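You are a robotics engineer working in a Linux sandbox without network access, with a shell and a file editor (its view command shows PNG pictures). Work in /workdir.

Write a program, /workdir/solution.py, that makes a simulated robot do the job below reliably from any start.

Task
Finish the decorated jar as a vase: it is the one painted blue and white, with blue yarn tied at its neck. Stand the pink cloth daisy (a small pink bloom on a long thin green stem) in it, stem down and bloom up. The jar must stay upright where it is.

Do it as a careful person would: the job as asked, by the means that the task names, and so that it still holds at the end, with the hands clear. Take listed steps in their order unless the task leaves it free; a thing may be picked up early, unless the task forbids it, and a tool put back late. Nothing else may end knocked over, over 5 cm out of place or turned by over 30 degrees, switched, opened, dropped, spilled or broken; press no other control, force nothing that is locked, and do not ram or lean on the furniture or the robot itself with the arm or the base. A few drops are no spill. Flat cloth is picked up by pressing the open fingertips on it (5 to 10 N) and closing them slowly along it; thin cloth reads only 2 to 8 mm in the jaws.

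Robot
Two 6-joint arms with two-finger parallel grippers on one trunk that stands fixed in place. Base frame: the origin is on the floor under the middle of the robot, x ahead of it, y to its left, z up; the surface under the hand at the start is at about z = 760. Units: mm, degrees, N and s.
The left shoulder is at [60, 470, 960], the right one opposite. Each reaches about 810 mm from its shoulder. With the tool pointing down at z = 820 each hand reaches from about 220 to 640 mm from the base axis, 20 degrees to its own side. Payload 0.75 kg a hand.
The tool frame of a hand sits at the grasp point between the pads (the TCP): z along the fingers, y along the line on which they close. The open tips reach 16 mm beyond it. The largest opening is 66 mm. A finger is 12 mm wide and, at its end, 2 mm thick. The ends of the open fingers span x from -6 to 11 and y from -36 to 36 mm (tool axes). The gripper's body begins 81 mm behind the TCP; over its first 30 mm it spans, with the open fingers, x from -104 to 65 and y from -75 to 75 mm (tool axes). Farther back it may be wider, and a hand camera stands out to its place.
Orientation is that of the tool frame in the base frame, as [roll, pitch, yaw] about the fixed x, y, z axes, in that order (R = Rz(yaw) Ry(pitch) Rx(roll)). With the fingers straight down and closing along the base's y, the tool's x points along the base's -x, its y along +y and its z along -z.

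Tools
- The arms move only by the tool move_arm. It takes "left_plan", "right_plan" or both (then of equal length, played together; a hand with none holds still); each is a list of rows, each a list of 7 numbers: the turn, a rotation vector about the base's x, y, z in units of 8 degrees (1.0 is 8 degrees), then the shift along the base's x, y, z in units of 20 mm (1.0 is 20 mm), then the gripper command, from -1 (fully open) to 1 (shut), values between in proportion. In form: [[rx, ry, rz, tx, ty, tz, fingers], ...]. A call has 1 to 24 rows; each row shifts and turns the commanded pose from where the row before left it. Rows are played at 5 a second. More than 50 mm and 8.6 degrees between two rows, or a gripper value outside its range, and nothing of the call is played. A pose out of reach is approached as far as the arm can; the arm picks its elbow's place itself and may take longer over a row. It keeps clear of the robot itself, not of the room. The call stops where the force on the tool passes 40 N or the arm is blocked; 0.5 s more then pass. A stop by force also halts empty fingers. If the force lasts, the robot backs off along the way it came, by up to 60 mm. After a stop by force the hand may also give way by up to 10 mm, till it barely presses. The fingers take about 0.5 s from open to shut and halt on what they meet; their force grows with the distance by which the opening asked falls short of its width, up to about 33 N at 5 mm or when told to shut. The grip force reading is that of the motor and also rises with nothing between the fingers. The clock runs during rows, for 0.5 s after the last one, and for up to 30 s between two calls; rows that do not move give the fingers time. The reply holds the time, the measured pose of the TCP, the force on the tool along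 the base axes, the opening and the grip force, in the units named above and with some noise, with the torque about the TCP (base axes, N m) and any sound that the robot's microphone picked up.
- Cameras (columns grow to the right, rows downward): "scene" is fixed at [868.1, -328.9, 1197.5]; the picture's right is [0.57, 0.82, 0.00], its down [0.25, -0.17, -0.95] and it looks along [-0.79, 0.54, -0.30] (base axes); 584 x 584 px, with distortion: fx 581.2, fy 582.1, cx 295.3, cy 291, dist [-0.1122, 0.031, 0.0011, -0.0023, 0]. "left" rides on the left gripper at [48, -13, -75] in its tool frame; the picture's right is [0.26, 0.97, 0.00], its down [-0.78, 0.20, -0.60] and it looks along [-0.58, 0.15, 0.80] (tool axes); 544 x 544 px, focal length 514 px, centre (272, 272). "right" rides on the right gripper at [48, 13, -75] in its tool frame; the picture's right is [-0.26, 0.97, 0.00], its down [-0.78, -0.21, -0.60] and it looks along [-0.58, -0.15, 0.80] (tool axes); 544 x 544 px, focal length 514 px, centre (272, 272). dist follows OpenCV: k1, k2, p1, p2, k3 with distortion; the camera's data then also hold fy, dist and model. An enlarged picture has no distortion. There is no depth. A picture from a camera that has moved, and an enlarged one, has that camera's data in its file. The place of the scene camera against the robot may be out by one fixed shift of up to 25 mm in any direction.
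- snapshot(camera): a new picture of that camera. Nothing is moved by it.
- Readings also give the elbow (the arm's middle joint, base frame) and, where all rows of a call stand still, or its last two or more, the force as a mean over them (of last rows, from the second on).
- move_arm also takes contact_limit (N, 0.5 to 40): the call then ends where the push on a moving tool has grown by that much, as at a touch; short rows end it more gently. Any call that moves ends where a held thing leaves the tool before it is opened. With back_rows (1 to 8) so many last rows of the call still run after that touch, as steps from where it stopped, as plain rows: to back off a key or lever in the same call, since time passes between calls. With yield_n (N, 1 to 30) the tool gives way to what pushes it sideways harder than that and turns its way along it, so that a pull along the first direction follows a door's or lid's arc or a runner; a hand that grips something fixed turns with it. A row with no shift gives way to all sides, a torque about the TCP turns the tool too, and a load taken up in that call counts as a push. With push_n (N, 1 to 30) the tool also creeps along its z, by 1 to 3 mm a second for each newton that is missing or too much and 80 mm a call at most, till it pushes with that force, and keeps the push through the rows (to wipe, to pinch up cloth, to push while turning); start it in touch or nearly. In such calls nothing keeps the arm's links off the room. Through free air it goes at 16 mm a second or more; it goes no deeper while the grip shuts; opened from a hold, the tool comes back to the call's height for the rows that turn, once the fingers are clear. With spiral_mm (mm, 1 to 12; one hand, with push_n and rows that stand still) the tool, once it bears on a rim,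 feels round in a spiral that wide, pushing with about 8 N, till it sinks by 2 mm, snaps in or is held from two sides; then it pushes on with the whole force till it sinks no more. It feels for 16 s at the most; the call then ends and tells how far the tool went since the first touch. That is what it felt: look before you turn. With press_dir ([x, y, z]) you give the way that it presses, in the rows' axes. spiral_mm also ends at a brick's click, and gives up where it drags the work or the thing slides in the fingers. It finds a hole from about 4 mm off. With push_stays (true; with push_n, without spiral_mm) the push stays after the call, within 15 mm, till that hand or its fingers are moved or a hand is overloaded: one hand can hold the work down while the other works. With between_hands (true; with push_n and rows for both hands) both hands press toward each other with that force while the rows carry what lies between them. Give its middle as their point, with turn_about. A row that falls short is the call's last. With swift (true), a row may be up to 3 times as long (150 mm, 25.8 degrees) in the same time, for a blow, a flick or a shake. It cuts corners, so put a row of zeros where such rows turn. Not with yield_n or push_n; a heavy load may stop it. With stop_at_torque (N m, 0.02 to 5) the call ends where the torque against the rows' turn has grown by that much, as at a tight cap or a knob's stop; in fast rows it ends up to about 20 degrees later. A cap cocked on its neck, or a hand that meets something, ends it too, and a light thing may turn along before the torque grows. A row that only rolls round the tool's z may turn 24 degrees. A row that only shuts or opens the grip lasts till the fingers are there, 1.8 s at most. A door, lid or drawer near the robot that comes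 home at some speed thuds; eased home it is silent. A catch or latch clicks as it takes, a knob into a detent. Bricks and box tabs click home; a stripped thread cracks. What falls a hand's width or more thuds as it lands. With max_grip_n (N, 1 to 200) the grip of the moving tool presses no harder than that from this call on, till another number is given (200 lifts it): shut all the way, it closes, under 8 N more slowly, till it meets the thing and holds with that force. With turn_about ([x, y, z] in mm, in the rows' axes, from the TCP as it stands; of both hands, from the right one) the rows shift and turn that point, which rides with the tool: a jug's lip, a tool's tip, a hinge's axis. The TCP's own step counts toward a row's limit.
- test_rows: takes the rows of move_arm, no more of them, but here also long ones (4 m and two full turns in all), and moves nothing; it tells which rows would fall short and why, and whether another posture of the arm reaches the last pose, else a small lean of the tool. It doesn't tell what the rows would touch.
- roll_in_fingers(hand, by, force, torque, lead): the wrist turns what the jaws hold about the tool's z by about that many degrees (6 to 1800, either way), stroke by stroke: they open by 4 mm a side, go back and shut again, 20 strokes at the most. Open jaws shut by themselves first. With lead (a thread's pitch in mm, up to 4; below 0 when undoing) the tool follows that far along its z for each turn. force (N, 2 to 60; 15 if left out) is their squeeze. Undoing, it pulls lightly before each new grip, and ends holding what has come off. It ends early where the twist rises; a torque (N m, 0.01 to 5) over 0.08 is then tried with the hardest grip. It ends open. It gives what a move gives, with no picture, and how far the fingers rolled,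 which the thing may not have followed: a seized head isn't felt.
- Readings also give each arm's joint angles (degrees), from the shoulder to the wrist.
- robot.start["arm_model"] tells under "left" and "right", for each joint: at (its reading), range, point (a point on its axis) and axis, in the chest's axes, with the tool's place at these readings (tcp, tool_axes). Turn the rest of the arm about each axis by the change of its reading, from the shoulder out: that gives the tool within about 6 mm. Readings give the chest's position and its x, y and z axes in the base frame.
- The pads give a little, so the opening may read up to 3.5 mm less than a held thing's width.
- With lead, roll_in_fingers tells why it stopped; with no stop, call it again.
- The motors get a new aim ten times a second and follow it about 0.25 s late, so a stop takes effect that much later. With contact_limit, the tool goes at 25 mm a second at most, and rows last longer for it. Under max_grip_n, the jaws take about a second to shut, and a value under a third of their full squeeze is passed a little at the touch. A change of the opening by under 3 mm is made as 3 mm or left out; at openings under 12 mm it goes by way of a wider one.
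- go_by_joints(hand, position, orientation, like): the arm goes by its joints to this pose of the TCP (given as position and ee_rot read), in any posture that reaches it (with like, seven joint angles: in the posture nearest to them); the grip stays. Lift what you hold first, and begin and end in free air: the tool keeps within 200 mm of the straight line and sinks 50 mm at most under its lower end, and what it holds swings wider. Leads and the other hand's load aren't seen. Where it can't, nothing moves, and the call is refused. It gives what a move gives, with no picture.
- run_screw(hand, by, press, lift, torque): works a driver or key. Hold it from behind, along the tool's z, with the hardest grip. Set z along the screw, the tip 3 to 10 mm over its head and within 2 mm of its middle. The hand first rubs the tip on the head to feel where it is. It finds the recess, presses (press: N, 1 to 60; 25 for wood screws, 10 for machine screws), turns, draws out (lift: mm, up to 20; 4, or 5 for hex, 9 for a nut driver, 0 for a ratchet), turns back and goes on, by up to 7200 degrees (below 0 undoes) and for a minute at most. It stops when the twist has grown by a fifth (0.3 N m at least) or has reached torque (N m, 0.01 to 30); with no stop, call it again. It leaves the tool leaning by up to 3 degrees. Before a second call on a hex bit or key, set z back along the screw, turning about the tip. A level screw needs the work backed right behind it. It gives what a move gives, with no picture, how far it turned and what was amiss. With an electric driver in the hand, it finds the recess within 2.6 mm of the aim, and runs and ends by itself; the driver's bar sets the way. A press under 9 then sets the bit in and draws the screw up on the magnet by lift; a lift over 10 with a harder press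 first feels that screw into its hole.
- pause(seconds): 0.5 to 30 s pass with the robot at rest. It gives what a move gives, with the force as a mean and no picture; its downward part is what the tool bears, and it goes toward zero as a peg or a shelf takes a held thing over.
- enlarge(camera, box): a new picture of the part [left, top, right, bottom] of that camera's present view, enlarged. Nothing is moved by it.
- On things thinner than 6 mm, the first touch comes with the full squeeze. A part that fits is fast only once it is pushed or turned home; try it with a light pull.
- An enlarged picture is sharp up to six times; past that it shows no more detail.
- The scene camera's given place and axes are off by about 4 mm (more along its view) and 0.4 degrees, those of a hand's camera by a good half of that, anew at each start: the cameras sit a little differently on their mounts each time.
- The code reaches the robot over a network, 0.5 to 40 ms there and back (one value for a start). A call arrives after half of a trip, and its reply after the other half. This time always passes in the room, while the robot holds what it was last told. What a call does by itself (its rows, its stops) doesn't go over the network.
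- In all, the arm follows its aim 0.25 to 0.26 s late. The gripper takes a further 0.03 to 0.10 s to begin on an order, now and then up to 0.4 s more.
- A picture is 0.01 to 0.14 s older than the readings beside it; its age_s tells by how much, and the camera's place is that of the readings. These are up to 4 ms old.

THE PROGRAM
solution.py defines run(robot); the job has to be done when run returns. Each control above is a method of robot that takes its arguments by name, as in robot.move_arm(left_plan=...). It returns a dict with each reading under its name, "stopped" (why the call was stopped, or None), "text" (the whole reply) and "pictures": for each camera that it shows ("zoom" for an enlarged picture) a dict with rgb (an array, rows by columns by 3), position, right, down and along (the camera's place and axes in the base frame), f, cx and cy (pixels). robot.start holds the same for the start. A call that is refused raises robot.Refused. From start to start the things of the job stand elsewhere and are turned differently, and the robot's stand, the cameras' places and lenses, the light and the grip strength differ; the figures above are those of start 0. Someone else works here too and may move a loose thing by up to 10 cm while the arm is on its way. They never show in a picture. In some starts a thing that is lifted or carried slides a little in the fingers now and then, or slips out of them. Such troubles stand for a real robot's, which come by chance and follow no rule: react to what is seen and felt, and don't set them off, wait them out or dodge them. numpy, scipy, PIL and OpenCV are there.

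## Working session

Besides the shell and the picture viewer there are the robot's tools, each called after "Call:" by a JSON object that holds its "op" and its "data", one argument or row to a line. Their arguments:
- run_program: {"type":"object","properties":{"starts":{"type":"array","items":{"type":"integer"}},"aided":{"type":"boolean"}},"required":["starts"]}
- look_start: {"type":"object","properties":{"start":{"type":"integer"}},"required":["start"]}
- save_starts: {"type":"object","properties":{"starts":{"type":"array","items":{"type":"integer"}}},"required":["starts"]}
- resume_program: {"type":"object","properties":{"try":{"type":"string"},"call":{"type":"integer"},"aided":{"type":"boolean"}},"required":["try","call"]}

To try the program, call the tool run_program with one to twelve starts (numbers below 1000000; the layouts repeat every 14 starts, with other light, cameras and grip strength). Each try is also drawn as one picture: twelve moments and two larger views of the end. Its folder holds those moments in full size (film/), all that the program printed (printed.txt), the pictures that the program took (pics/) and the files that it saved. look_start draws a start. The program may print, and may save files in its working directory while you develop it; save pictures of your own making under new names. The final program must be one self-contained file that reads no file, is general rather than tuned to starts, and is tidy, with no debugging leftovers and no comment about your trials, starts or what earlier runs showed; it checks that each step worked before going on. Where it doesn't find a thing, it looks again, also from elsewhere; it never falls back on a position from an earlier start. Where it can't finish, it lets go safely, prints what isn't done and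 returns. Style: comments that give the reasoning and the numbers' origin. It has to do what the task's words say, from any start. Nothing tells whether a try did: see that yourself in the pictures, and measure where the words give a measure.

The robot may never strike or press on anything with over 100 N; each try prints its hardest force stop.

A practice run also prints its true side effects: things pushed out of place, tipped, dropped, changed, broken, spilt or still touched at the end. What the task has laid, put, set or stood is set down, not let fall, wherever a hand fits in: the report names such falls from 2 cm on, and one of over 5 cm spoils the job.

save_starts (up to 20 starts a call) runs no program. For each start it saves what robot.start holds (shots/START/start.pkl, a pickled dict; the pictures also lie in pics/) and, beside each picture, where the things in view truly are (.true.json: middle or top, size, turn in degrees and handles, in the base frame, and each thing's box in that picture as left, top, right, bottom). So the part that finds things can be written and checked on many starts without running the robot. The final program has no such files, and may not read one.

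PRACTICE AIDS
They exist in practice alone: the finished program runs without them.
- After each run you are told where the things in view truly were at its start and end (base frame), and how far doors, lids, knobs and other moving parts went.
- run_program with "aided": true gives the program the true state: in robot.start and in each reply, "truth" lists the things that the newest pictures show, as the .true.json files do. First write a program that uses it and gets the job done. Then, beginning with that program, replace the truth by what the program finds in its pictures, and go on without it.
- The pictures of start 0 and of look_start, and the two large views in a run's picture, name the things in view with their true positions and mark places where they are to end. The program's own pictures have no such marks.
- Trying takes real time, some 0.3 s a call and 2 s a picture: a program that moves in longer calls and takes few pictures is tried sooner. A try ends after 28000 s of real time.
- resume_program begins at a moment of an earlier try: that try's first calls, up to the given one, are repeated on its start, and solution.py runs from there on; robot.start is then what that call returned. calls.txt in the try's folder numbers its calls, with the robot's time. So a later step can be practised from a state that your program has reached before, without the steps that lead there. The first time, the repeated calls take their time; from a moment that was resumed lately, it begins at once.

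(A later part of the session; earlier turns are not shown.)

```bash
cd /workdir; ls runs/002_start0 runs/002_start0/*/; cat runs/002_start0/calls.txt | cut -c1-200; head -c 9000 runs/002_start0/printed.txt | cut -c1-700
```

```text
runs/002_start0:
calls.txt
film
film.png
pics
printed.txt
solution.py

runs/002_start0/film/:
00_0s.png
01_0s.png
02_5s.png
03_5s.png
04_5s.png
05_14s.png
06_14s.png
07_14s.png
08_14s.png
09_14s.png
10_15s.png
11_15s.png

runs/002_start0/pics/:
000_left.json
000_left.png
000_right.json
000_right.png
000_scene.json
000_scene.png
009_zoom.json
009_zoom.png
010_zoom.json
010_zoom.png
011_zoom.json
011_zoom.png
012_right.json
012_right.png
019_scene.json
019_scene.png
1 1.1 s move_arm
2 2.2 s move_arm
3 3.4 s move_arm
4 4.1 s move_arm
5 4.8 s move_arm
6 5.5 s move_arm
7 7.2 s move_arm
8 7.2 s enlarge
9 7.2 s enlarge
10 7.2 s enlarge
11 7.2 s snapshot
12 8.8 s move_arm
13 8.8 s test_rows
14 8.8 s test_rows
15 9.8 s pause
16 13.9 s go_by_joints
17 13.9 s snapshot
18 15.0 s move_arm
['Refused', 'start']
== down60 stopped None pics []
    clock 1.1
    left_position [337.2, 248.5, 1024.4]
    left_ee_rot [179.7, -0.4, -180.0]
    left_wrist_force [4.5, -4.8, 5.0]
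    left_finger_gap 65.9
    left_grasp_force 0.1
    left_joint angles [38.7, -0.2, 0.0, 97.1, 0.0, 83.6, 38.6]
clock: 1.1
left_position: [337.2, 248.5, 1024.4]
left_ee_rot: [179.7, -0.4, -180.0]
left_wrist_force: [4.5, -4.8, 5.0]
left_torque: [0.13, 0.27, 0.04]
left_finger_gap: 65.9
left_grasp_force: 0.1
left_joint angles: [38.7, -0.2, 0.0, 97.1, 0.0, 83.6, 38.6]
left_elbow: [106.1, 433.1, 1260.1]
right_position: [274.3, -94.6, 1080.6]
right_ee_rot: [-179.3, -0.4, 180.0]
right_wrist_force: [-5.1, -9.1, -7.4]
right_torque: [0.45, -0.14, 0.02]
right_finger_gap: 65.9
right_grasp_force: 0.2
right_joint angles: [60.3, 15.8, 0.0, 65.0, 0.0, 100.0, 60.3]
right_elbow: [128.9, -349.1, 1232.1]
left joints allow a turn about the tool's z of: [210.0, -130.0]
chest position: [0.2, 0.2, 959.9]
chest axes: [[1.0, 0.0, 0.0], [0.0, 1.0, 0.0], [0.0, 0.0, 1.0]]
dict_keys(['stopped', 'text', 'clock', 'left_position', 'left_ee_rot', 'left_wrist_force', 'left_torque', 'left_finger_gap', 'left_grasp_force', 'left_joint angles', 'left_elbow', 'right_position', 'right_ee_rot', 'right_wrist_force', 'right_torque', 'right_finger_gap', 'right_grasp_force', 'right_joint angles', 'right_elbow', "left joints allow a turn about the tool's z of", 'chest position', 'chest axes', 'truth', 'pictures'])
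0.4651038646697998
== still stopped None pics []
    clock 2.2
    left_position [337.0, 248.5, 1023.8]
    left_ee_rot [179.7, -0.3, 180.0]
    left_wrist_force [5.3, -4.2, 5.2]
    left_finger_gap 65.9
    left_grasp_force 0.0
    left_joint angles [38.7, -0.2, 0.0, 97.2, 0.0, 83.5, 38.6]
0.822669267654419
== still stopped None pics []
    clock 3.4
    left_position [337.1, 248.5, 1023.6]
    left_ee_rot [179.7, -0.3, 180.0]
    left_wrist_force [4.7, -3.0, 5.9]
    left_finger_gap 65.9
    left_grasp_force 0.0
    left_joint angles [38.7, -0.2, 0.0, 97.2, 0.0, 83.4, 38.6]
== up2 stopped None pics []
    clock 4.1
    left_position [337.0, 248.5, 1023.5]
    left_ee_rot [179.7, -0.3, 180.0]
    left_wrist_force [-0.3, 0.5, -0.8]
    left_finger_gap 65.9
    left_grasp_force 0.0
    left_joint angles [38.7, -0.2, 0.0, 97.2, 0.0, 83.4, 38.6]
== up2 stopped None pics []
    clock 4.8
    left_position [336.2, 249.2, 1023.6]
    left_ee_rot [179.5, -0.6, 180.0]
    left_wrist_force [-4.6, 4.6, -6.0]
    left_finger_gap 65.9
    left_grasp_force 0.0
    left_joint angles [38.7, -0.2, 0.0, 97.2, 0.0, 83.8, 38.6]
== up2 stopped None pics []
    clock 5.5
    left_position [335.4, 249.6, 1024.7]
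    left_ee_rot [179.3, -0.8, 180.0]
    left_wrist_force [-5.9, 3.8, -6.9]
    left_finger_gap 65.9
    left_grasp_force 0.1
    left_joint angles [38.7, -0.2, 0.0, 97.1, 0.0, 84.2, 38.6]
== over stopped None pics []
    clock 7.2
    left_position [392.4, 134.4, 909.4]
    left_ee_rot [179.3, -0.6, 180.0]
    left_wrist_force [-10.4, 11.3, -1.0]
    left_finger_gap 65.9
    left_grasp_force 0.0
    left_joint angles [45.3, 27.1, 0.0, 80.6, 0.0, 73.3, 45.3]
2.00 times; it has an f, cx and cy of its own dict_keys(['stopped', 'text', '2.00 times; it has an f, cx and cy of its own', 'truth', 'pictures'])
{'position': array([345.6, 119.3, 985.4]), 'right': array([-0.2568,  0.9663,  0.0141]), 'down': array([0.7817, 0.1991, 0.5911]), 'along': array([ 0.5684,  0.1628, -0.8065]), 'f': 1027.9, 'cx': 344.0, 'cy': 444.0, 'age_s': 0.036, 'rgb': (544, 544, 3)}
3.32 times; it has an f, cx and cy of its own
{'position': array([ 868.1, -328.9, 1197.5]), 'right': array([0.5681, 0.823 , 0.    ]), 'down': array([ 0.2455, -0.1695, -0.9545]), 'along': array([-0.7855,  0.5422, -0.2983]), 'f': 1927.8, 'cx': -49.3, 'cy': -297.0, 'age_s': 0.103, 'rgb': (584, 584, 3)}
3.77 times; it has an f, cx and cy of its own
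{'position': array([ 868.1, -328.9, 1197.5]), 'right': array([0.5681, 0.823 , 0.    ]), 'down': array([ 0.2455, -0.1695, -0.9545]), 'along': array([-0.7855,  0.5422, -0.2983]), 'f': 2194.0, 'cx': 485.1, 'cy': -336.3, 'age_s': 0.113, 'rgb': (584, 584, 3)}
taken dict_keys(['stopped', 'text', 'taken', 'truth', 'pictures'])
== shut stopped None pics []
    clock 8.8
    left_position [393.4, 131.7, 908.2]
    left_ee_rot [179.6, -0.4, -179.9]
    left_wrist_force [-7.5, 8.1, 1.0]
    left_finger_gap 0.0
    left_grasp_force 25.8
    left_joint angles [45.4, 27.4, 0.0, 80.2, 0.1, 73.0, 45.4]
{'stopped': None, 'text': 'every row is in reach', 'every row is in reach': '', 'truth': [{'name': 'cloth daisy', 'centre': [455.0, 115.0, 781.0], 'size': [215.0, 42.0, 43.0], 'yaw': 91.0, 'tilt': 0, 'foot_top_z': [759.0, 802.0]}, {'name': 'leaf-patterned jar', 'centre': [405.0, -64.0, 827.0], 'size': [81.0, 81.0, 135.0], 'yaw': -32.0, 'tilt': 0, 'foot_top_z': [760.0, 895.0]}, {'name': 'banding wheel head', 'centre': [630.0, 320.0, 814.0], 'handles': [[545.0, 320.0, 815.0]], 'moves': 'turns', 'axis': [0.0, 0.0, 1.0], 'pivot': [630.0, 320.0, 810.0], 'now': -0.0, 'shut_open': [0.0, 360.0]}, {'name': 'banding wheel', 'centre': [630.0, 320.0, 781.0], 'size': [124.0, 124.0, 42.0], 'yaw': -90.0, '
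{'stopped': None, 'text': 'every row is in reach', 'every row is in reach': '', 'truth': [{'name': 'cloth daisy', 'centre': [455.0, 115.0, 781.0], 'size': [215.0, 42.0, 43.0], 'yaw': 91.0, 'tilt': 0, 'foot_top_z': [759.0, 802.0]}, {'name': 'leaf-patterned jar', 'centre': [405.0, -64.0, 827.0], 'size': [81.0, 81.0, 135.0], 'yaw': -32.0, 'tilt': 0, 'foot_top_z': [760.0, 895.0]}, {'name': 'banding wheel head', 'centre': [630.0, 320.0, 814.0], 'handles': [[545.0, 320.0, 815.0]], 'moves': 'turns', 'axis': [0.0, 0.0, 1.0], 'pivot': [630.0, 320.0, 810.0], 'now': -0.0, 'shut_open': [0.0, 360.0]}, {'name': 'banding wheel', 'centre': [630.0, 320.0, 781.0], 'size': [124.0, 124.0, 42.0], 'yaw': -90.0, '
== pause stopped None pics []
    clock 9.8
    left_position [393.5, 131.6, 908.2]
    left_ee_rot [179.6, -0.4, -179.9]
    left_wrist_force [-7.2, 7.9, 0.3]
    left_finger_gap 0.0
    left_grasp_force 26.1
    left_joint angles [45.4, 27.4, 0.0, 80.2, 0.1, 73.0, 45.4]
== joints stopped None pics []
    clock 13.9
    left_position [425.8, -2.6, 1075.9]
    left_ee_rot [-178.0, -86.6, -55.5]
    left_wrist_force [10.7, -11.6, -3.9]
    left_finger_gap 0.0
    left_grasp_force 25.4
    left_joint angles [51.6, 15.2, 0.0, 104.0, 175.7, 25.9, 3.6]
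clock: 13.9
left_position: [425.8, -2.6, 1075.9]
left_ee_rot: [-178.0, -86.6, -55.5]
left_wrist_force: [10.7, -11.6, -3.9]
left_torque: [-0.18, -0.15, -0.01]
left_finger_gap: 0.0
left_grasp_force: 25.4
left_joint angles: [51.6, 15.2, 0.0, 104.0, 175.7, 25.9, 3.6]
left_elbow: [145.0, 362.8, 1234.1]
right_position: [274.2, -94.2, 1081.7]
right_ee_rot: [-179.3, -0.3, 180.0]
right_wrist_force: [-0.7, -2.8, -2.1]
right_torque: [0.2, -0.06, -0.01]
right_finger_gap: 65.9
right_grasp_force: 0.1
right_joint angles: [60.3, 15.8, 0.0, 64.8, 0.0, 100.1, 60.3]
right_elbow: [128.9, -349.1, 1232.1]
chest position: [0.2, 0.2, 959.9]
chest axes: [[1.0, 0.0, 0.0], [0.0, 1.0, 0.0], [0.0, 0.0, 1.0]]
== still stopped None pics []
    clock 15.0
    left_position [425.4, -2.2, 1075.9]
    left_ee_rot [-178.9, -86.6, -54.6]
    left_wrist_force [8.8, -12.5, -4.5]
    left_finger_gap 0.0
    left_grasp_force 26.1
    left_joint angles [51.6, 15.1, 0.0, 104.1, 175.7, 25.9, 3.7]
[{'name': 'cloth daisy', 'centre': [455.0, 115.0, 781.0], 'size': [215.0, 42.0, 43.0], 'yaw': 91.0, 'tilt': 0, 'foot_top_z': [759.0, 802.0]}, {'name': 'leaf-patterned jar', 'centre': [405.0, -64.0, 827.0], 'size': [81.0, 81.0, 135.0], 'y
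```

View /workdir/runs/002_start0/film.png

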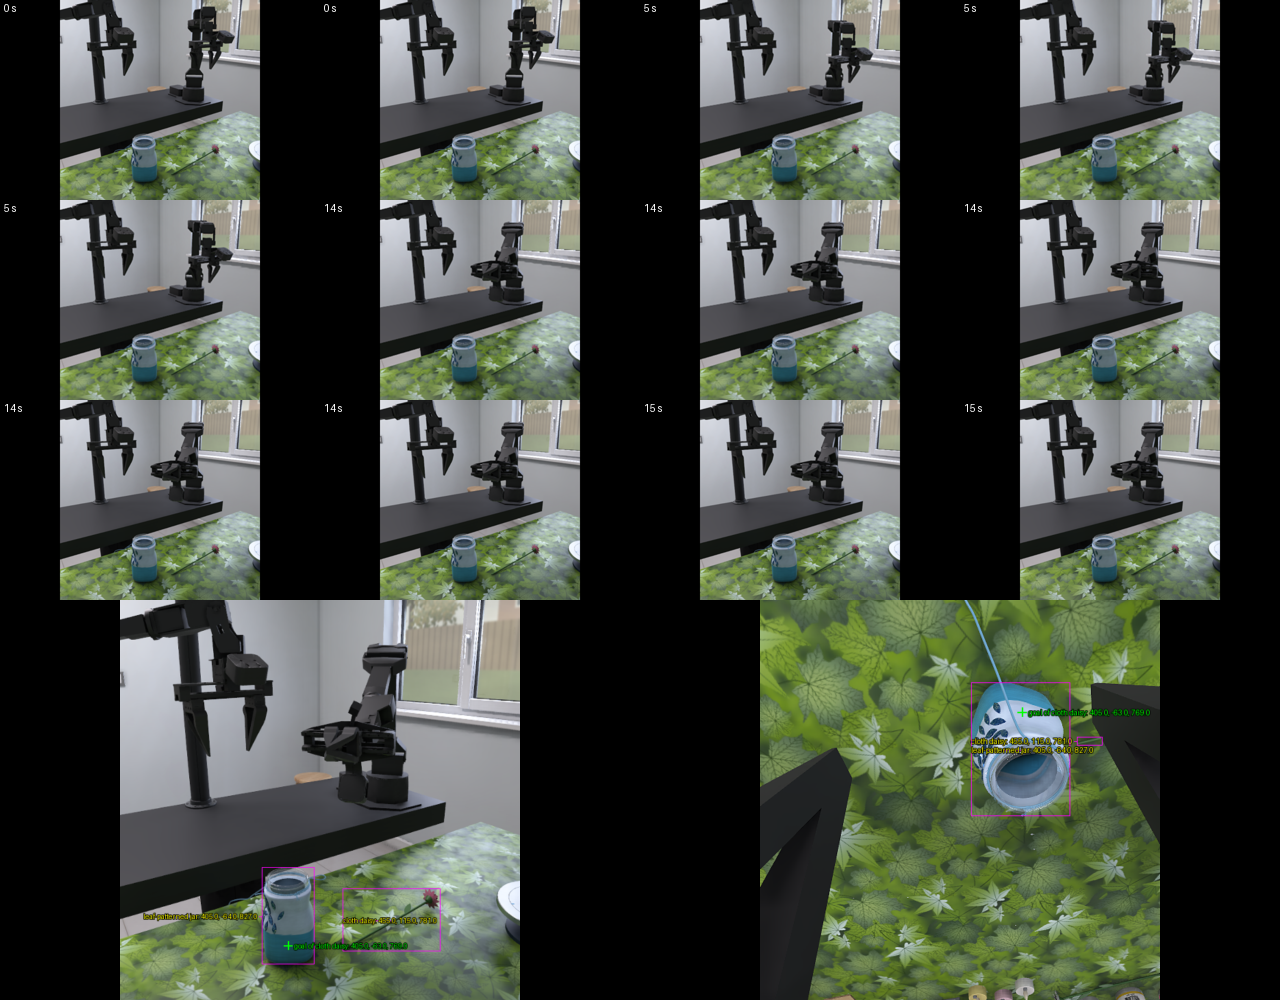

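```bash
cd /workdir; python3 -c "
import cv2,numpy as np
p='runs/002_start0/pics/'
ims=[cv2.resize(cv2.imread(p+n),(584,584)) for n in ['009_zoom.png','010_zoom.png','011_zoom.png']]
cv2.imwrite('tmp/a.png',np.hstack(ims))
"; cat runs/002_start0/pics/009_zoom.json
```

```text
{"position": [345.6, 119.3, 985.4], "right": [-0.2568, 0.9663, 0.0141], "down": [0.7817, 0.1991, 0.5911], "along": [0.5684, 0.1628, -0.8065], "f": 1027.9, "cx": 344.0, "cy": 444.0, "age_s": 0.036}
```

View /workdir/tmp/a.png

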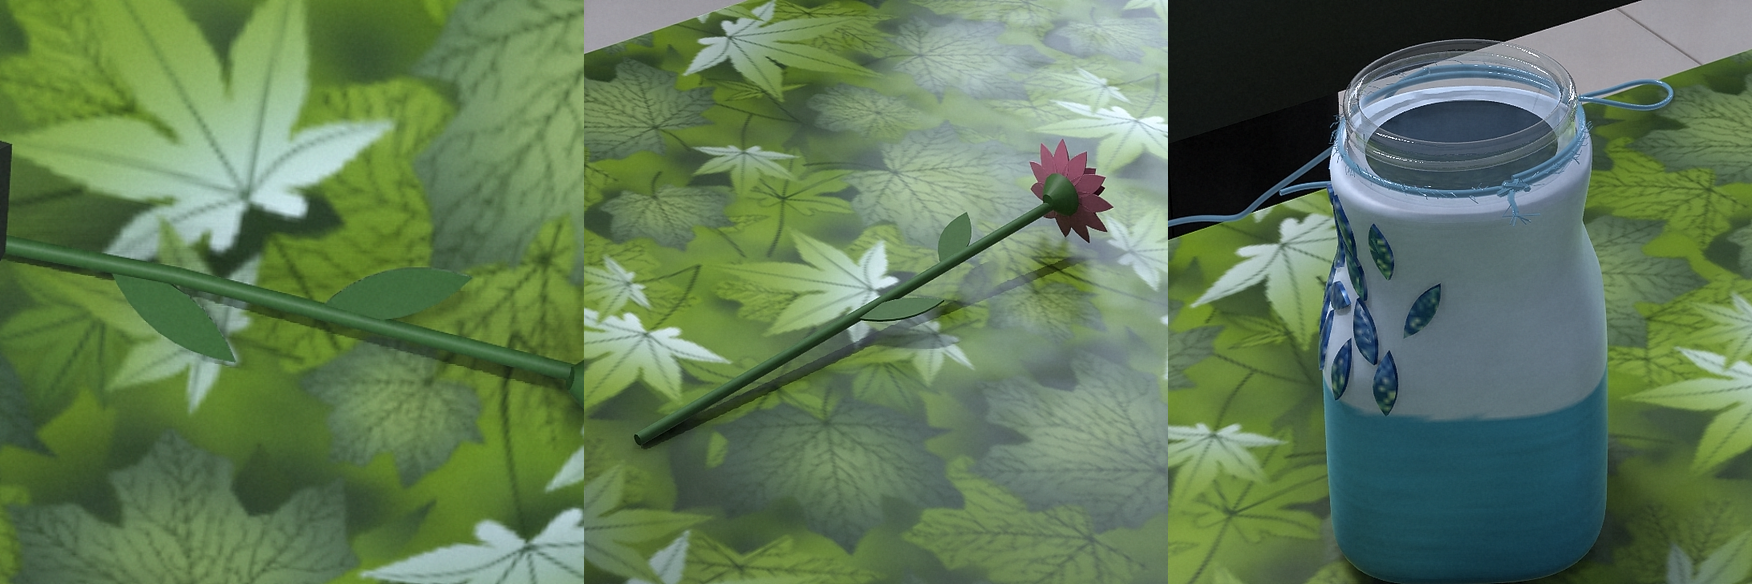

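```bash
cd /workdir; mkdir -p dev; cat > dev/geo.py <<'EOF'
import numpy as np, cv2, json, pickle
from scipy.spatial.transform import Rotation as Rot
def loadpic(path):
    d=json.load(open(path+'.json')); d['rgb']=cv2.imread(path+'.png')[:,:,::-1].copy(); return d
class Cam:
    def __init__(s,p):
        s.rgb=p['rgb']; s.C=np.array(p['position'],float)
        R=np.array([p['right'],p['down'],p['along']],float).T
        u,_,vt=np.linalg.svd(R); s.R=u@vt
        s.K=np.array([[p['f'],0,p['cx']],[0,p.get('fy',p['f']),p['cy']],[0,0,1.]])
        s.dist=np.array(p['dist'],float) if 'dist' in p else None
    def proj(s,P):
        P=np.asarray(P,float); q=(P-s.C)@s.R; x=q[...,0]/q[...,2]; y=q[...,1]/q[...,2]
        if s.dist is not None:
            k1,k2,p1,p2,k3=s.dist; r2=x*x+y*y; g=1+k1*r2+k2*r2**2+k3*r2**3
            x,y=x*g+2*p1*x*y+p2*(r2+2*x*x), y*g+p1*(r2+2*y*y)+2*p2*x*y
        return np.stack([x*s.K[0,0]+s.K[0,2],y*s.K[1,1]+s.K[1,2]],-1)
    def ray(s,uv):
        uv=np.asarray(uv,float); sh=uv.shape[:-1]
        n=cv2.undistortPoints(uv.reshape(-1,1,2),s.K,s.dist).reshape(-1,2)
        d=np.c_[n,np.ones(len(n))]@s.R.T
        return (d/np.linalg.norm(d,axis=1,keepdims=True)).reshape(sh+(3,))
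    def hit(s,uv,z):
        d=s.ray(uv); return s.C+d*((z-s.C[2])/d[...,2])[...,None]
    def top(s,x0,y0,n,m,res,z=760):
        X,Y=np.meshgrid(x0+res*np.arange(n),y0+res*np.arange(m),indexing='ij')
        uv=s.proj(np.stack([X,Y,np.full_like(X,z,dtype=float)],-1)).astype(np.float32)
        return cv2.remap(s.rgb,uv[...,0],uv[...,1],cv2.INTER_LINEAR)
EOF
cat > dev/t1.py <<'EOF'
import sys; sys.path.insert(0,'dev')
from geo import *
rows=[]
for s in [0,4,7,10]:
    d=pickle.load(open(f'shots/{s}/start.pkl','rb'))
    ims=[Cam(d['pictures'][c]).top(200,-300,400,533,1.5) for c in ['scene','left','right']]
    rows.append(np.hstack(ims))
cv2.imwrite('tmp/a.png',np.vstack(rows)[:,:,::-1])
import glob
for s in range(20):
    d=pickle.load(open(f'shots/{s}/start.pkl','rb'))
    print(s,{k:v for k,v in d['pictures']['scene'].items() if k in('f','dist','model')},d['pictures']['scene']['rgb'].shape, d['pictures']['left']['f'],d['pictures']['left']['rgb'].shape, 'dist' in d['pictures']['left'])
    R=Rot.from_euler('xyz',d['left_ee_rot'],degrees=True).as_matrix(); c=Cam(d['pictures']['left'])
    print('    ',np.round(R.T@(c.C-d['left_position']),1),np.round(R.T@c.R[:,2],3))
EOF
python3 dev/t1.py
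```

```text
0 {'f': 581.2, 'dist': array([-0.1122,  0.031 ,  0.0011, -0.0023,  0.    ]), 'model': 'radial'} (584, 584, 3) 513.9 (544, 544, 3) False
     [ 47.5 -13.9 -75.9] [-0.576  0.153  0.803]
1 {'f': 602.3, 'dist': array([-0.1122,  0.031 ,  0.0011, -0.0023,  0.    ]), 'model': 'radial'} (584, 584, 3) 513.9 (544, 544, 3) False
     [ 47.9 -11.  -76.2] [-0.576  0.153  0.803]
2 {'f': 412.1, 'dist': array([-0.1122,  0.031 ,  0.0011, -0.0023,  0.    ]), 'model': 'radial'} (584, 584, 3) 513.9 (544, 544, 3) False
     [ 47.2 -13.8 -75.6] [-0.576  0.153  0.803]
3 {'f': 667.8, 'dist': array([-0.1122,  0.031 ,  0.0011, -0.0023,  0.    ]), 'model': 'radial'} (584, 584, 3) 513.9 (544, 544, 3) False
     [ 46.3 -12.2 -75.5] [-0.577  0.154  0.802]
4 {'f': 656.3, 'dist': array([-0.1122,  0.031 ,  0.0011, -0.0023,  0.    ]), 'model': 'radial'} (584, 584, 3) 513.9 (544, 544, 3) False
     [ 45.9 -12.5 -75.7] [-0.577  0.153  0.802]
5 {'f': 635.6, 'dist': array([-0.1122,  0.031 ,  0.0011, -0.0023,  0.    ]), 'model': 'radial'} (584, 584, 3) 513.9 (544, 544, 3) False
     [ 48.3 -14.1 -75.9] [-0.575  0.153  0.803]
6 {'f': 647.4, 'dist': array([-0.1122,  0.031 ,  0.0011, -0.0023,  0.    ]), 'model': 'radial'} (584, 584, 3) 513.9 (544, 544, 3) False
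     [ 46.9 -13.9 -75.7] [-0.577  0.153  0.802]
7 {'f': 612.4, 'dist': array([-0.1122,  0.031 ,  0.0011, -0.0023,  0.    ]), 'model': 'radial'} (584, 584, 3) 513.9 (544, 544, 3) False
     [ 48.  -14.4 -75.9] [-0.577  0.154  0.802]
8 {'f': 608.4, 'dist': array([-0.1122,  0.031 ,  0.0011, -0.0023,  0.    ]), 'model': 'radial'} (584, 584, 3) 513.9 (544, 544, 3) False
     [ 48.8 -13.7 -75.5] [-0.578  0.151  0.802]
9 {'f': 673.0, 'dist': array([-0.1122,  0.031 ,  0.0011, -0.0023,  0.    ]), 'model': 'radial'} (584, 584, 3) 513.9 (544, 544, 3) False
     [ 46.8 -11.9 -75.6] [-0.578  0.153  0.801]
10 {'f': 671.6, 'dist': array([-0.1122,  0.031 ,  0.0011, -0.0023,  0.    ]), 'model': 'radial'} (584, 584, 3) 513.9 (544, 544, 3) False
     [ 47.1 -13.5 -75.8] [-0.575  0.154  0.803]
11 {'f': 604.0, 'dist': array([-0.1122,  0.031 ,  0.0011, -0.0023,  0.    ]), 'model': 'radial'} (584, 584, 3) 513.9 (544, 544, 3) False
     [ 48.7 -11.8 -75.8] [-0.577  0.151  0.802]
12 {'f': 619.3, 'dist': array([-0.1122,  0.031 ,  0.0011, -0.0023,  0.    ]), 'model': 'radial'} (584, 584, 3) 513.9 (544, 544, 3) False
     [ 46.5 -12.8 -75.7] [-0.576  0.155  0.803]
13 {'f': 692.2, 'dist': array([-0.1122,  0.031 ,  0.0011, -0.0023,  0.    ]), 'model': 'radial'} (584, 584, 3) 513.9 (544, 544, 3) False
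     [ 46.2 -12.7 -75.6] [-0.575  0.154  0.803]
14 {'f': 692.2, 'dist': array([-0.1122,  0.031 ,  0.0011, -0.0023,  0.    ]), 'model': 'radial'} (584, 584, 3) 513.9 (544, 544, 3) False
     [ 46.2 -13.2 -75.5] [-0.576  0.153  0.803]
15 {'f': 600.6, 'dist': array([-0.1122,  0.031 ,  0.0011, -0.0023,  0.    ]), 'model': 'radial'} (584, 584, 3) 513.9 (544, 544, 3) False
     [ 48.3 -11.8 -75.6] [-0.577  0.154  0.802]
16 {'f': 340.4, 'dist': array([-0.1122,  0.031 ,  0.0011, -0.0023,  0.    ]), 'model': 'radial'} (584, 584, 3) 513.9 (544, 544, 3) False
     [ 47.6 -13.6 -75.8] [-0.577  0.151  0.803]
17 {'f': 655.4, 'dist': array([-0.1122,  0.031 ,  0.0011, -0.0023,  0.    ]), 'model': 'radial'} (584, 584, 3) 513.9 (544, 544, 3) False
     [ 46.3 -12.  -75.6] [-0.578  0.153  0.802]
18 {'f': 678.7, 'dist': array([-0.1122,  0.031 ,  0.0011, -0.0023,  0.    ]), 'model': 'radial'} (584, 584, 3) 513.9 (544, 544, 3) False
     [ 46.1 -11.8 -76. ] [-0.577  0.154  0.802]
19 {'f': 633.6, 'dist': array([-0.1122,  0.031 ,  0.0011, -0.0023,  0.    ]), 'model': 'radial'} (584, 584, 3) 513.9 (544, 544, 3) False
     [ 47.8 -13.7 -75.7] [-0.576  0.153  0.803]
```

View /workdir/tmp/a.png

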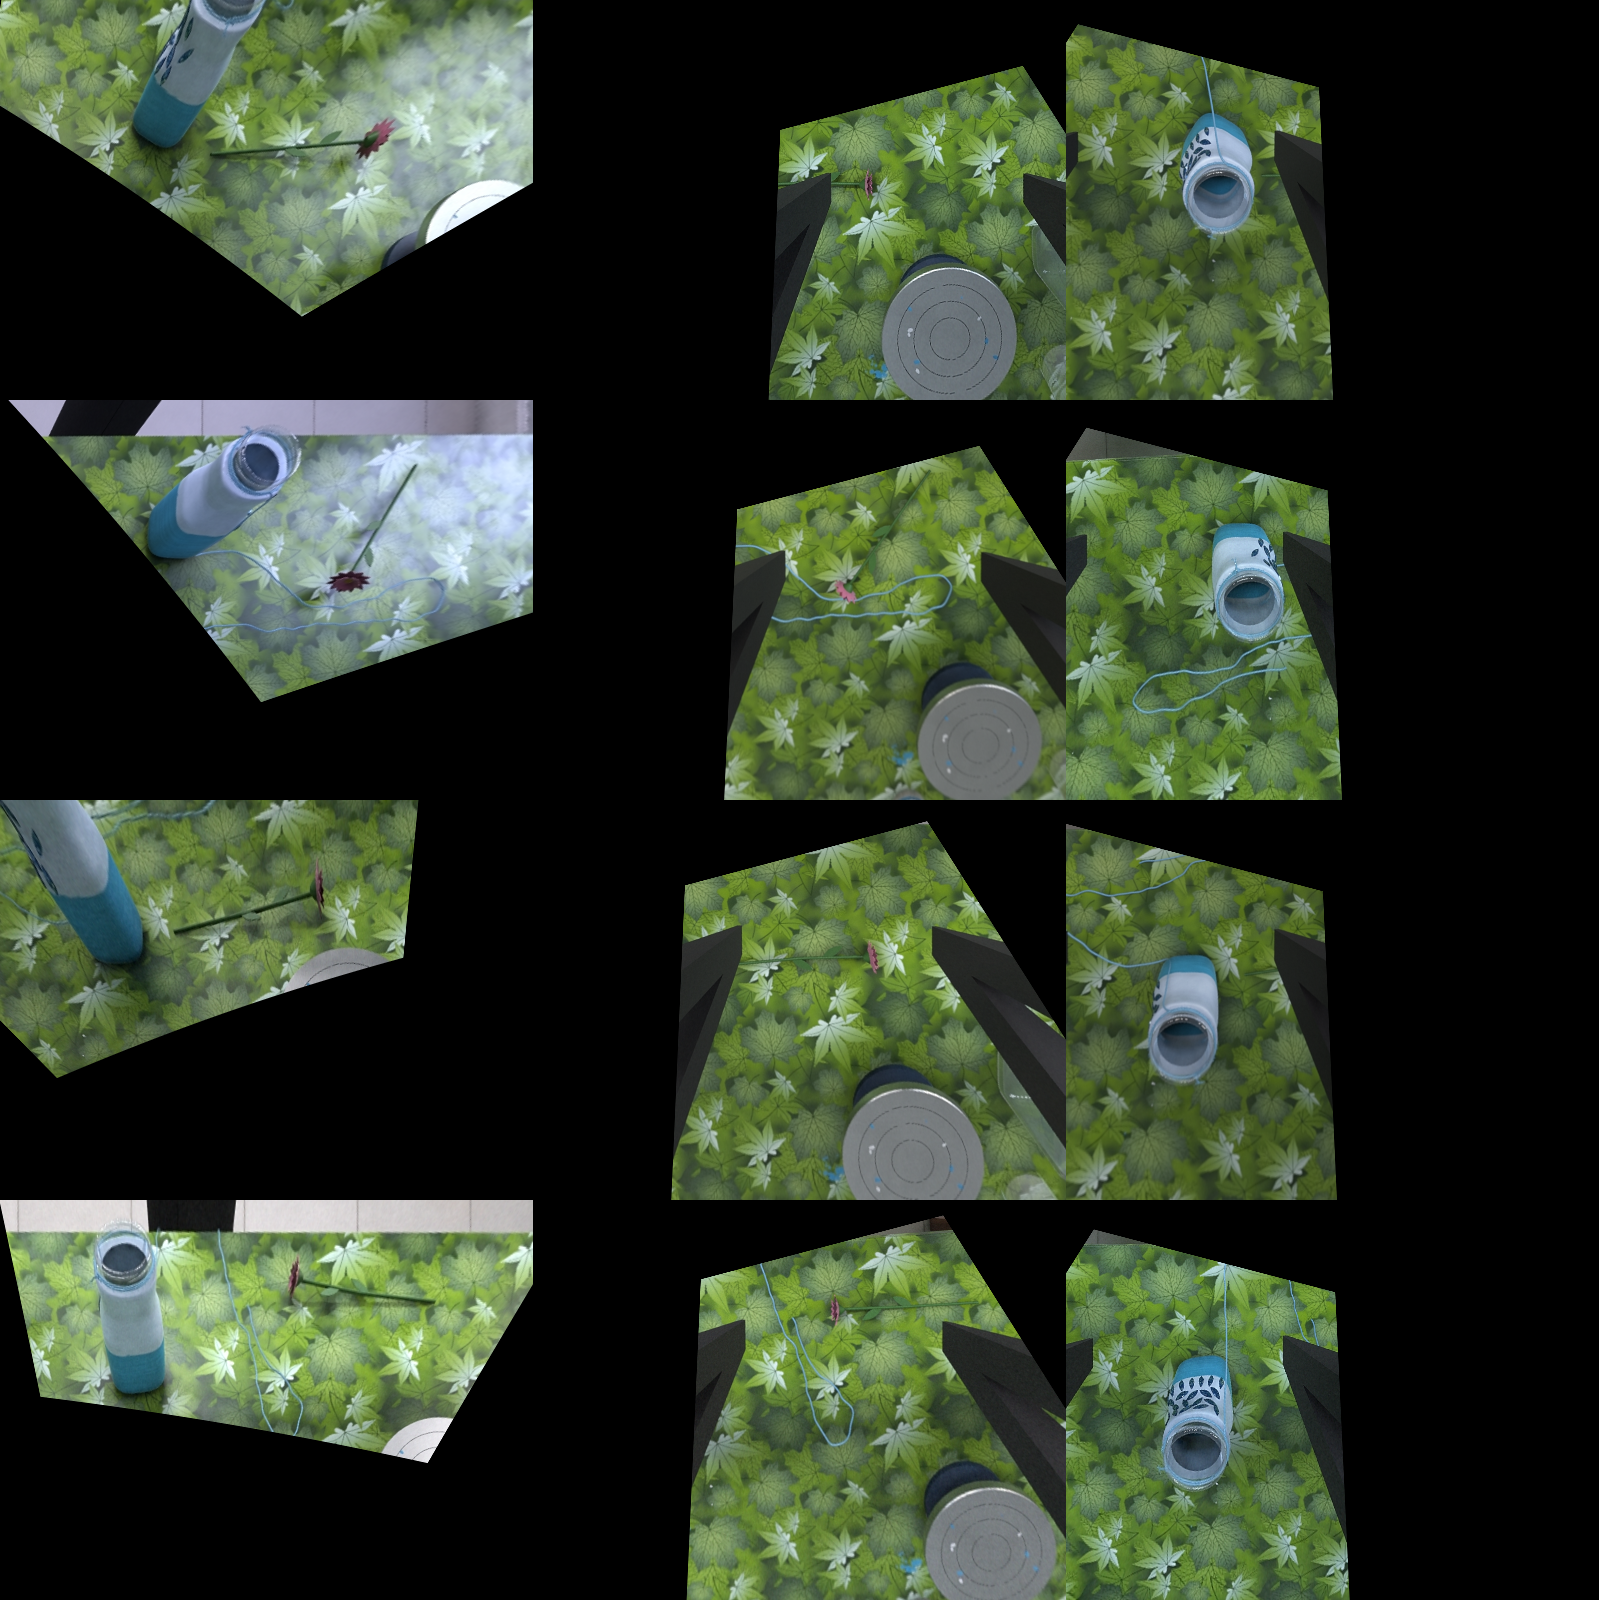

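```bash
cd /workdir; cat > dev/t2.py <<'EOF'
import sys; sys.path.insert(0,'dev')
from geo import *
np.set_printoptions(precision=1,suppress=True)
c=Cam(loadpic('runs/002_start0/pics/010_zoom'))
print('tip',c.hit([56,440],762.5),'calyx',c.hit([463,207],779),'bloom',c.hit([487,190],780.5))
c=Cam(loadpic('runs/002_start0/pics/011_zoom'))
print('rim l/r/far',c.hit([[176,95],[411,90],[295,40]],894))
print('opening',c.hit([[200,145],[392,140],[298,100]],878))
print('foot',c.hit([[300,584]],762))
# plank corners
for s,pts in [(16,[[168,278],[170,262],[405,256],[365,241]]),(2,[[152,270],[243,305],[385,229],[352,224]]),(0,[[406,254],[370,245],[0,335],[0,272]])]:
    d=pickle.load(open(f'shots/{s}/start.pkl','rb')); c=Cam(d['pictures']['scene'])
    print(s,c.hit(np.array(pts)*584/500,833))
# pole
A=[];b=[]
for s,uv in [(16,[276,247]),(2,[262,239]),(0,[100,254]),(7,[337,275]),(10,[168,205])]:
    d=pickle.load(open(f'shots/{s}/start.pkl','rb')); c=Cam(d['pictures']['scene']); print('pole foot',c.hit(np.array(uv)*584/500,833))
for s,uv in [(16,[270,116]),(2,[258,77])]:
    d=pickle.load(open(f'shots/{s}/start.pkl','rb')); c=Cam(d['pictures']['scene']); r=c.ray(np.array(uv)*584/500); M=np.eye(3)-np.outer(r,r); A.append(M); b.append(M@c.C)
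print('head',np.linalg.solve(sum(A),sum(b)))
EOF
python3 dev/t2.py
```

```text
tip [434.8  13.7 762.5] calyx [432.4 218.5 779. ] bloom [431.  234.1 780.5]
rim l/r/far [[357.7 -83.5 894. ]
 [393.2 -26.8 894. ]
 [347.4 -38.7 894. ]]
opening [[361.2 -78.4 878. ]
 [390.1 -31.5 878. ]
 [354.2 -42.  878. ]]
foot [[412.8 -78.5 762. ]]
16 [[  81.4 -599.   833. ]
 [-129.3 -582.   833. ]
 [ 154.9  622.3  833. ]
 [-169.1  608.8  833. ]]
2 [[-285.5 -577.   833. ]
 [ 157.1 -607.7  833. ]
 [ 153.8  640.4  833. ]
 [ -47.   655.4  833. ]]
0 [[ 150.1  615.6  833. ]
 [  48.4  599.1  833. ]
 [  57.7 -264.6  833. ]
 [-269.1 -216.7  833. ]]
pole foot [-214.1   16.4  833. ]
pole foot [-246.9   32.9  833. ]
pole foot [-268.4    9.6  833. ]
pole foot [-289.   -14.5  833. ]
pole foot [-251.1  -10.2  833. ]
head [-228.8  -25.5 1546.1]
```

```bash
cd /workdir; cat > dev/part_arm.py <<'EOF'
import itertools

import cv2
import numpy as np
from scipy.spatial.transform import Rotation

UP = np.array([0.0, 0.0, 1.0])
TABLE_Z = 760.0
JAR_HEIGHT, JAR_RADIUS, JAR_FLOOR = 135.0, 41.0, 6.0
DAISY_LENGTH, BLOOM_RADIUS, STEM_RADIUS = 215.0, 21.0, 2.3
GRIP_FROM_TOP = 38.0
PINCH = np.array([2.5, 0.0, 6.0])
PLANK = np.array([[-290.0, -630.0, 770.0], [165.0, 630.0, 840.0]])
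HAND_BALLS = np.array([
    [0, 0, -200, 42], [0, 0, -150, 42], [0, 0, -100, 30], [0, 52, -98, 28], [0, -52, -98, 28],
    [-78, 0, -104, 33], [-42, 0, -118, 26], [48, 0, -95, 22],
    [0, 45, -58, 22], [0, -45, -58, 22], [0, 38, -24, 14], [0, -38, -24, 14]], float)


def unit(v):
    return v / np.linalg.norm(v, axis=-1, keepdims=True)


def turn(axis, degrees):
    """Rotation matrix (or a stack of them) about a unit axis."""
    return Rotation.from_rotvec(np.multiply.outer(np.radians(degrees), axis)).as_matrix()


def level(degrees):
    """Horizontal unit vector(s) with this heading."""
    a = np.radians(degrees)
    return np.stack([np.cos(a), np.sin(a), np.zeros_like(a)], -1)


def angle_about(axis, a, b):
    """Signed angle in degrees that turns a towards b about the axis."""
    return np.degrees(np.arctan2(axis @ np.cross(a, b), a @ b - (a @ axis) * (b @ axis)))


def align(a, b):
    """Smallest rotation that takes the unit vector a to b."""
    return Rotation.align_vectors([b], [a])[0].as_matrix()


class Arm:
    def __init__(self, robot, name):
        self.robot, self.name, self.grip = robot, name, -1.0
        start = robot.start
        model = start["arm_model"][name]
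        self.used = [i for i, (lo, hi) in enumerate(model["range"]) if hi > lo]
        self.range = np.array(model["range"])[self.used]
        chest = np.array(start["chest axes"])
        axes = unit(np.array(model["axis"])[self.used]) @ chest
        points = np.vstack([np.array(model["point"])[self.used], model["tcp"]]) @ chest
        points += start["chest position"]
        tool = Rotation.from_matrix((np.array(model["tool_axes"]) @ chest).T).as_matrix()
        for k, i in enumerate(self.used):
            back = turn(axes[k], -model["at"][i])
            points[k + 1:] = (points[k + 1:] - points[k]) @ back.T + points[k]
            axes[k + 1:] = axes[k + 1:] @ back.T
            tool = back @ tool
        self.axes, self.points, self.tool = axes, points, tool
        self.shoulder = points[1]
        self.read(start)

    def read(self, reply):
        self.position = np.array(reply[self.name + "_position"])
        self.rotation = Rotation.from_euler("xyz", reply[self.name + "_ee_rot"], degrees=True).as_matrix()
        self.joints = np.array(reply[self.name + "_joint angles"])[self.used]
        self.gap = reply[self.name + "_finger_gap"]

    def forward(self, joints):
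        """Joint points (n, 7, 3; the last is the TCP) and tool axes (n, 3, 3)."""
        joints = np.atleast_2d(joints)
        rotation, chain = np.eye(3), [np.tile(self.points[0], (len(joints), 1))]
        for k in range(6):
            rotation = rotation @ turn(self.axes[k], joints[:, k])
            chain.append(chain[-1] + rotation @ (self.points[k + 1] - self.points[k]))
        return np.stack(chain, 1), rotation @ self.tool

    def solve(self, position, rotation):
        ax, (_, shoulder, elbow, _, wrist, _, tcp) = self.axes, self.points
        aim = position + rotation @ self.tool.T @ (wrist - tcp) - shoulder
        upper, fore = elbow - shoulder, wrist - elbow
        a, b, reach = np.linalg.norm([upper, fore, aim], axis=1)
        if not 180 < reach < a + b - 10:
            return None
        q = np.zeros(6)
        q[0] = angle_about(ax[0], np.cross(ax[1], UP), aim)
        q[2] = np.degrees(np.arccos((reach ** 2 - a * a - b * b) / (2 * a * b))) - angle_about(ax[2], upper, fore)
        q[1] = angle_about(ax[1], upper + turn(ax[2], q[2]) @ fore, turn(ax[0], -q[0]) @ aim)
        rest = (turn(ax[0], q[0]) @ turn(ax[1], q[1]) @ turn(ax[2], q[2])).T @ rotation @ self.tool.T
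        frame = np.array([ax[3], ax[4], np.cross(ax[3], ax[4])])
        q[3:] = Rotation.from_matrix(frame @ rest @ frame.T).as_euler("XYX", degrees=True)
        q[5] *= np.sign(ax[5] @ ax[3])
        return q if self.margin(q) > 0 else None

    def margin(self, q):
        return min((q - self.range[:, 0]).min() - 6, (self.range[:, 1] - q).min() - 6, q[4] - 15)

    def balls(self, joints):
        chain, rotation = self.forward(joints)
        steps = np.linspace(0, 1, 6)[:, None]
        links = [chain[:, None, i] * (1 - steps) + chain[:, None, j] * steps for i, j in ((1, 2), (2, 4))]
        hand = chain[:, None, 6] + HAND_BALLS[:, :3] @ rotation.transpose(0, 2, 1)
        return np.concatenate(links + [hand], 1), np.r_[np.full(12, 38.0), HAND_BALLS[:, 3]]
EOF
cat > dev/t3.py <<'EOF'
import sys,pickle,types; sys.path.insert(0,'dev')
from part_arm import *
np.set_printoptions(precision=2,suppress=True)
d=pickle.load(open('shots/0/start.pkl','rb'))
rb=types.SimpleNamespace(start=d)
for n in ['left','right']:
    a=Arm(rb,n); print(a.axes,a.points,a.tool)
    ch,R=a.forward(a.joints); print(ch[0,-1],a.position,R[0],a.rotation)
    print(a.solve(a.position,a.rotation),a.joints)
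    rng=np.random.default_rng(0)
    for i in range(5):
        q=rng.uniform([-150,-30,40,-160,20,-160],[150,50,130,160,110,160]); ch,R=a.forward(q); print(a.solve(ch[0,-1],R[0])-q)
a=Arm(rb,'left'); print(a.forward([51.6,15.2,104,175.7,25.9,3.6])[0][0,-1])
EOF
python3 dev/t3.py
```

```text
[[ 0.  0. -1.]
 [ 0.  1.  0.]
 [ 0.  1.  0.]
 [-0.  0. -1.]
 [ 0.  1.  0.]
 [ 0.  0. -1.]] [[  60.2   470.2   911.9 ]
 [  60.2   470.2   959.9 ]
 [ 119.79  470.16 1259.85]
 [ 119.75  470.21 1459.85]
 [ 119.78  470.16 1559.83]
 [ 119.8   470.19 1664.54]
 [ 119.67  470.19 1759.54]] [[ 1.  0. -0.]
 [-0.  1. -0.]
 [ 0.  0.  1.]]
[ 337.85  247.81 1081.81] [ 337.4  247.8 1081.9] [[-1.    0.   -0.01]
 [ 0.    1.    0.01]
 [ 0.01  0.01 -1.  ]] [[-1.    0.   -0.01]
 [-0.    1.    0.01]
 [ 0.01  0.01 -1.  ]]
[38.77 -0.26 86.16 -0.03 94.71 38.72] [38.7 -0.2 86.1  0.  94.7 38.6]
[-0.   -0.01 -0.    0.   -0.02 -0.  ]
[ 0.   -0.01  0.   -0.   -0.02  0.  ]
[-0.01  0.    0.    0.   -0.01  0.  ]
[-0.01  0.   -0.01  0.01 -0.01 -0.01]
[-0.    0.   -0.01  0.   -0.01  0.01]
[[ 0.  0.  1.]
 [ 0.  1.  0.]
 [ 0.  1. -0.]
 [-0.  0.  1.]
 [-0.  1.  0.]
 [ 0. -0.  1.]] [[  60.2  -469.8   911.8 ]
 [  60.2  -469.8   959.9 ]
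 [ 119.79 -469.81 1259.91]
 [ 119.75 -469.76 1459.83]
 [ 119.74 -469.76 1559.86]
 [ 119.78 -469.79 1664.67]
 [ 119.63 -469.74 1759.67]] [[ 1. -0. -0.]
 [ 0.  1. -0.]
 [ 0.  0.  1.]]
[ 274.73  -93.88 1080.05] [ 274.6  -94.1 1080.4] [[-1.    0.   -0.01]
 [ 0.    1.   -0.01]
 [ 0.01 -0.01 -1.  ]] [[-1.   -0.   -0.01]
 [-0.    1.   -0.01]
 [ 0.01 -0.01 -1.  ]]
[60.3  15.75 65.11 -0.01 99.84 60.26] [60.3 15.8 65.1  0.  99.8 60.3]
[ 0.04 -0.02  0.02 -0.04  0.02 -0.01]
[ 0.01 -0.02  0.03  0.    0.02 -0.01]
[ 0.01  0.   -0.   -0.    0.01 -0.  ]
[ 0.01  0.   -0.01 -0.01  0.   -0.01]
[ 0.02  0.    0.    0.01  0.   -0.01]
[ 426.07   -1.96 1075.62]
```

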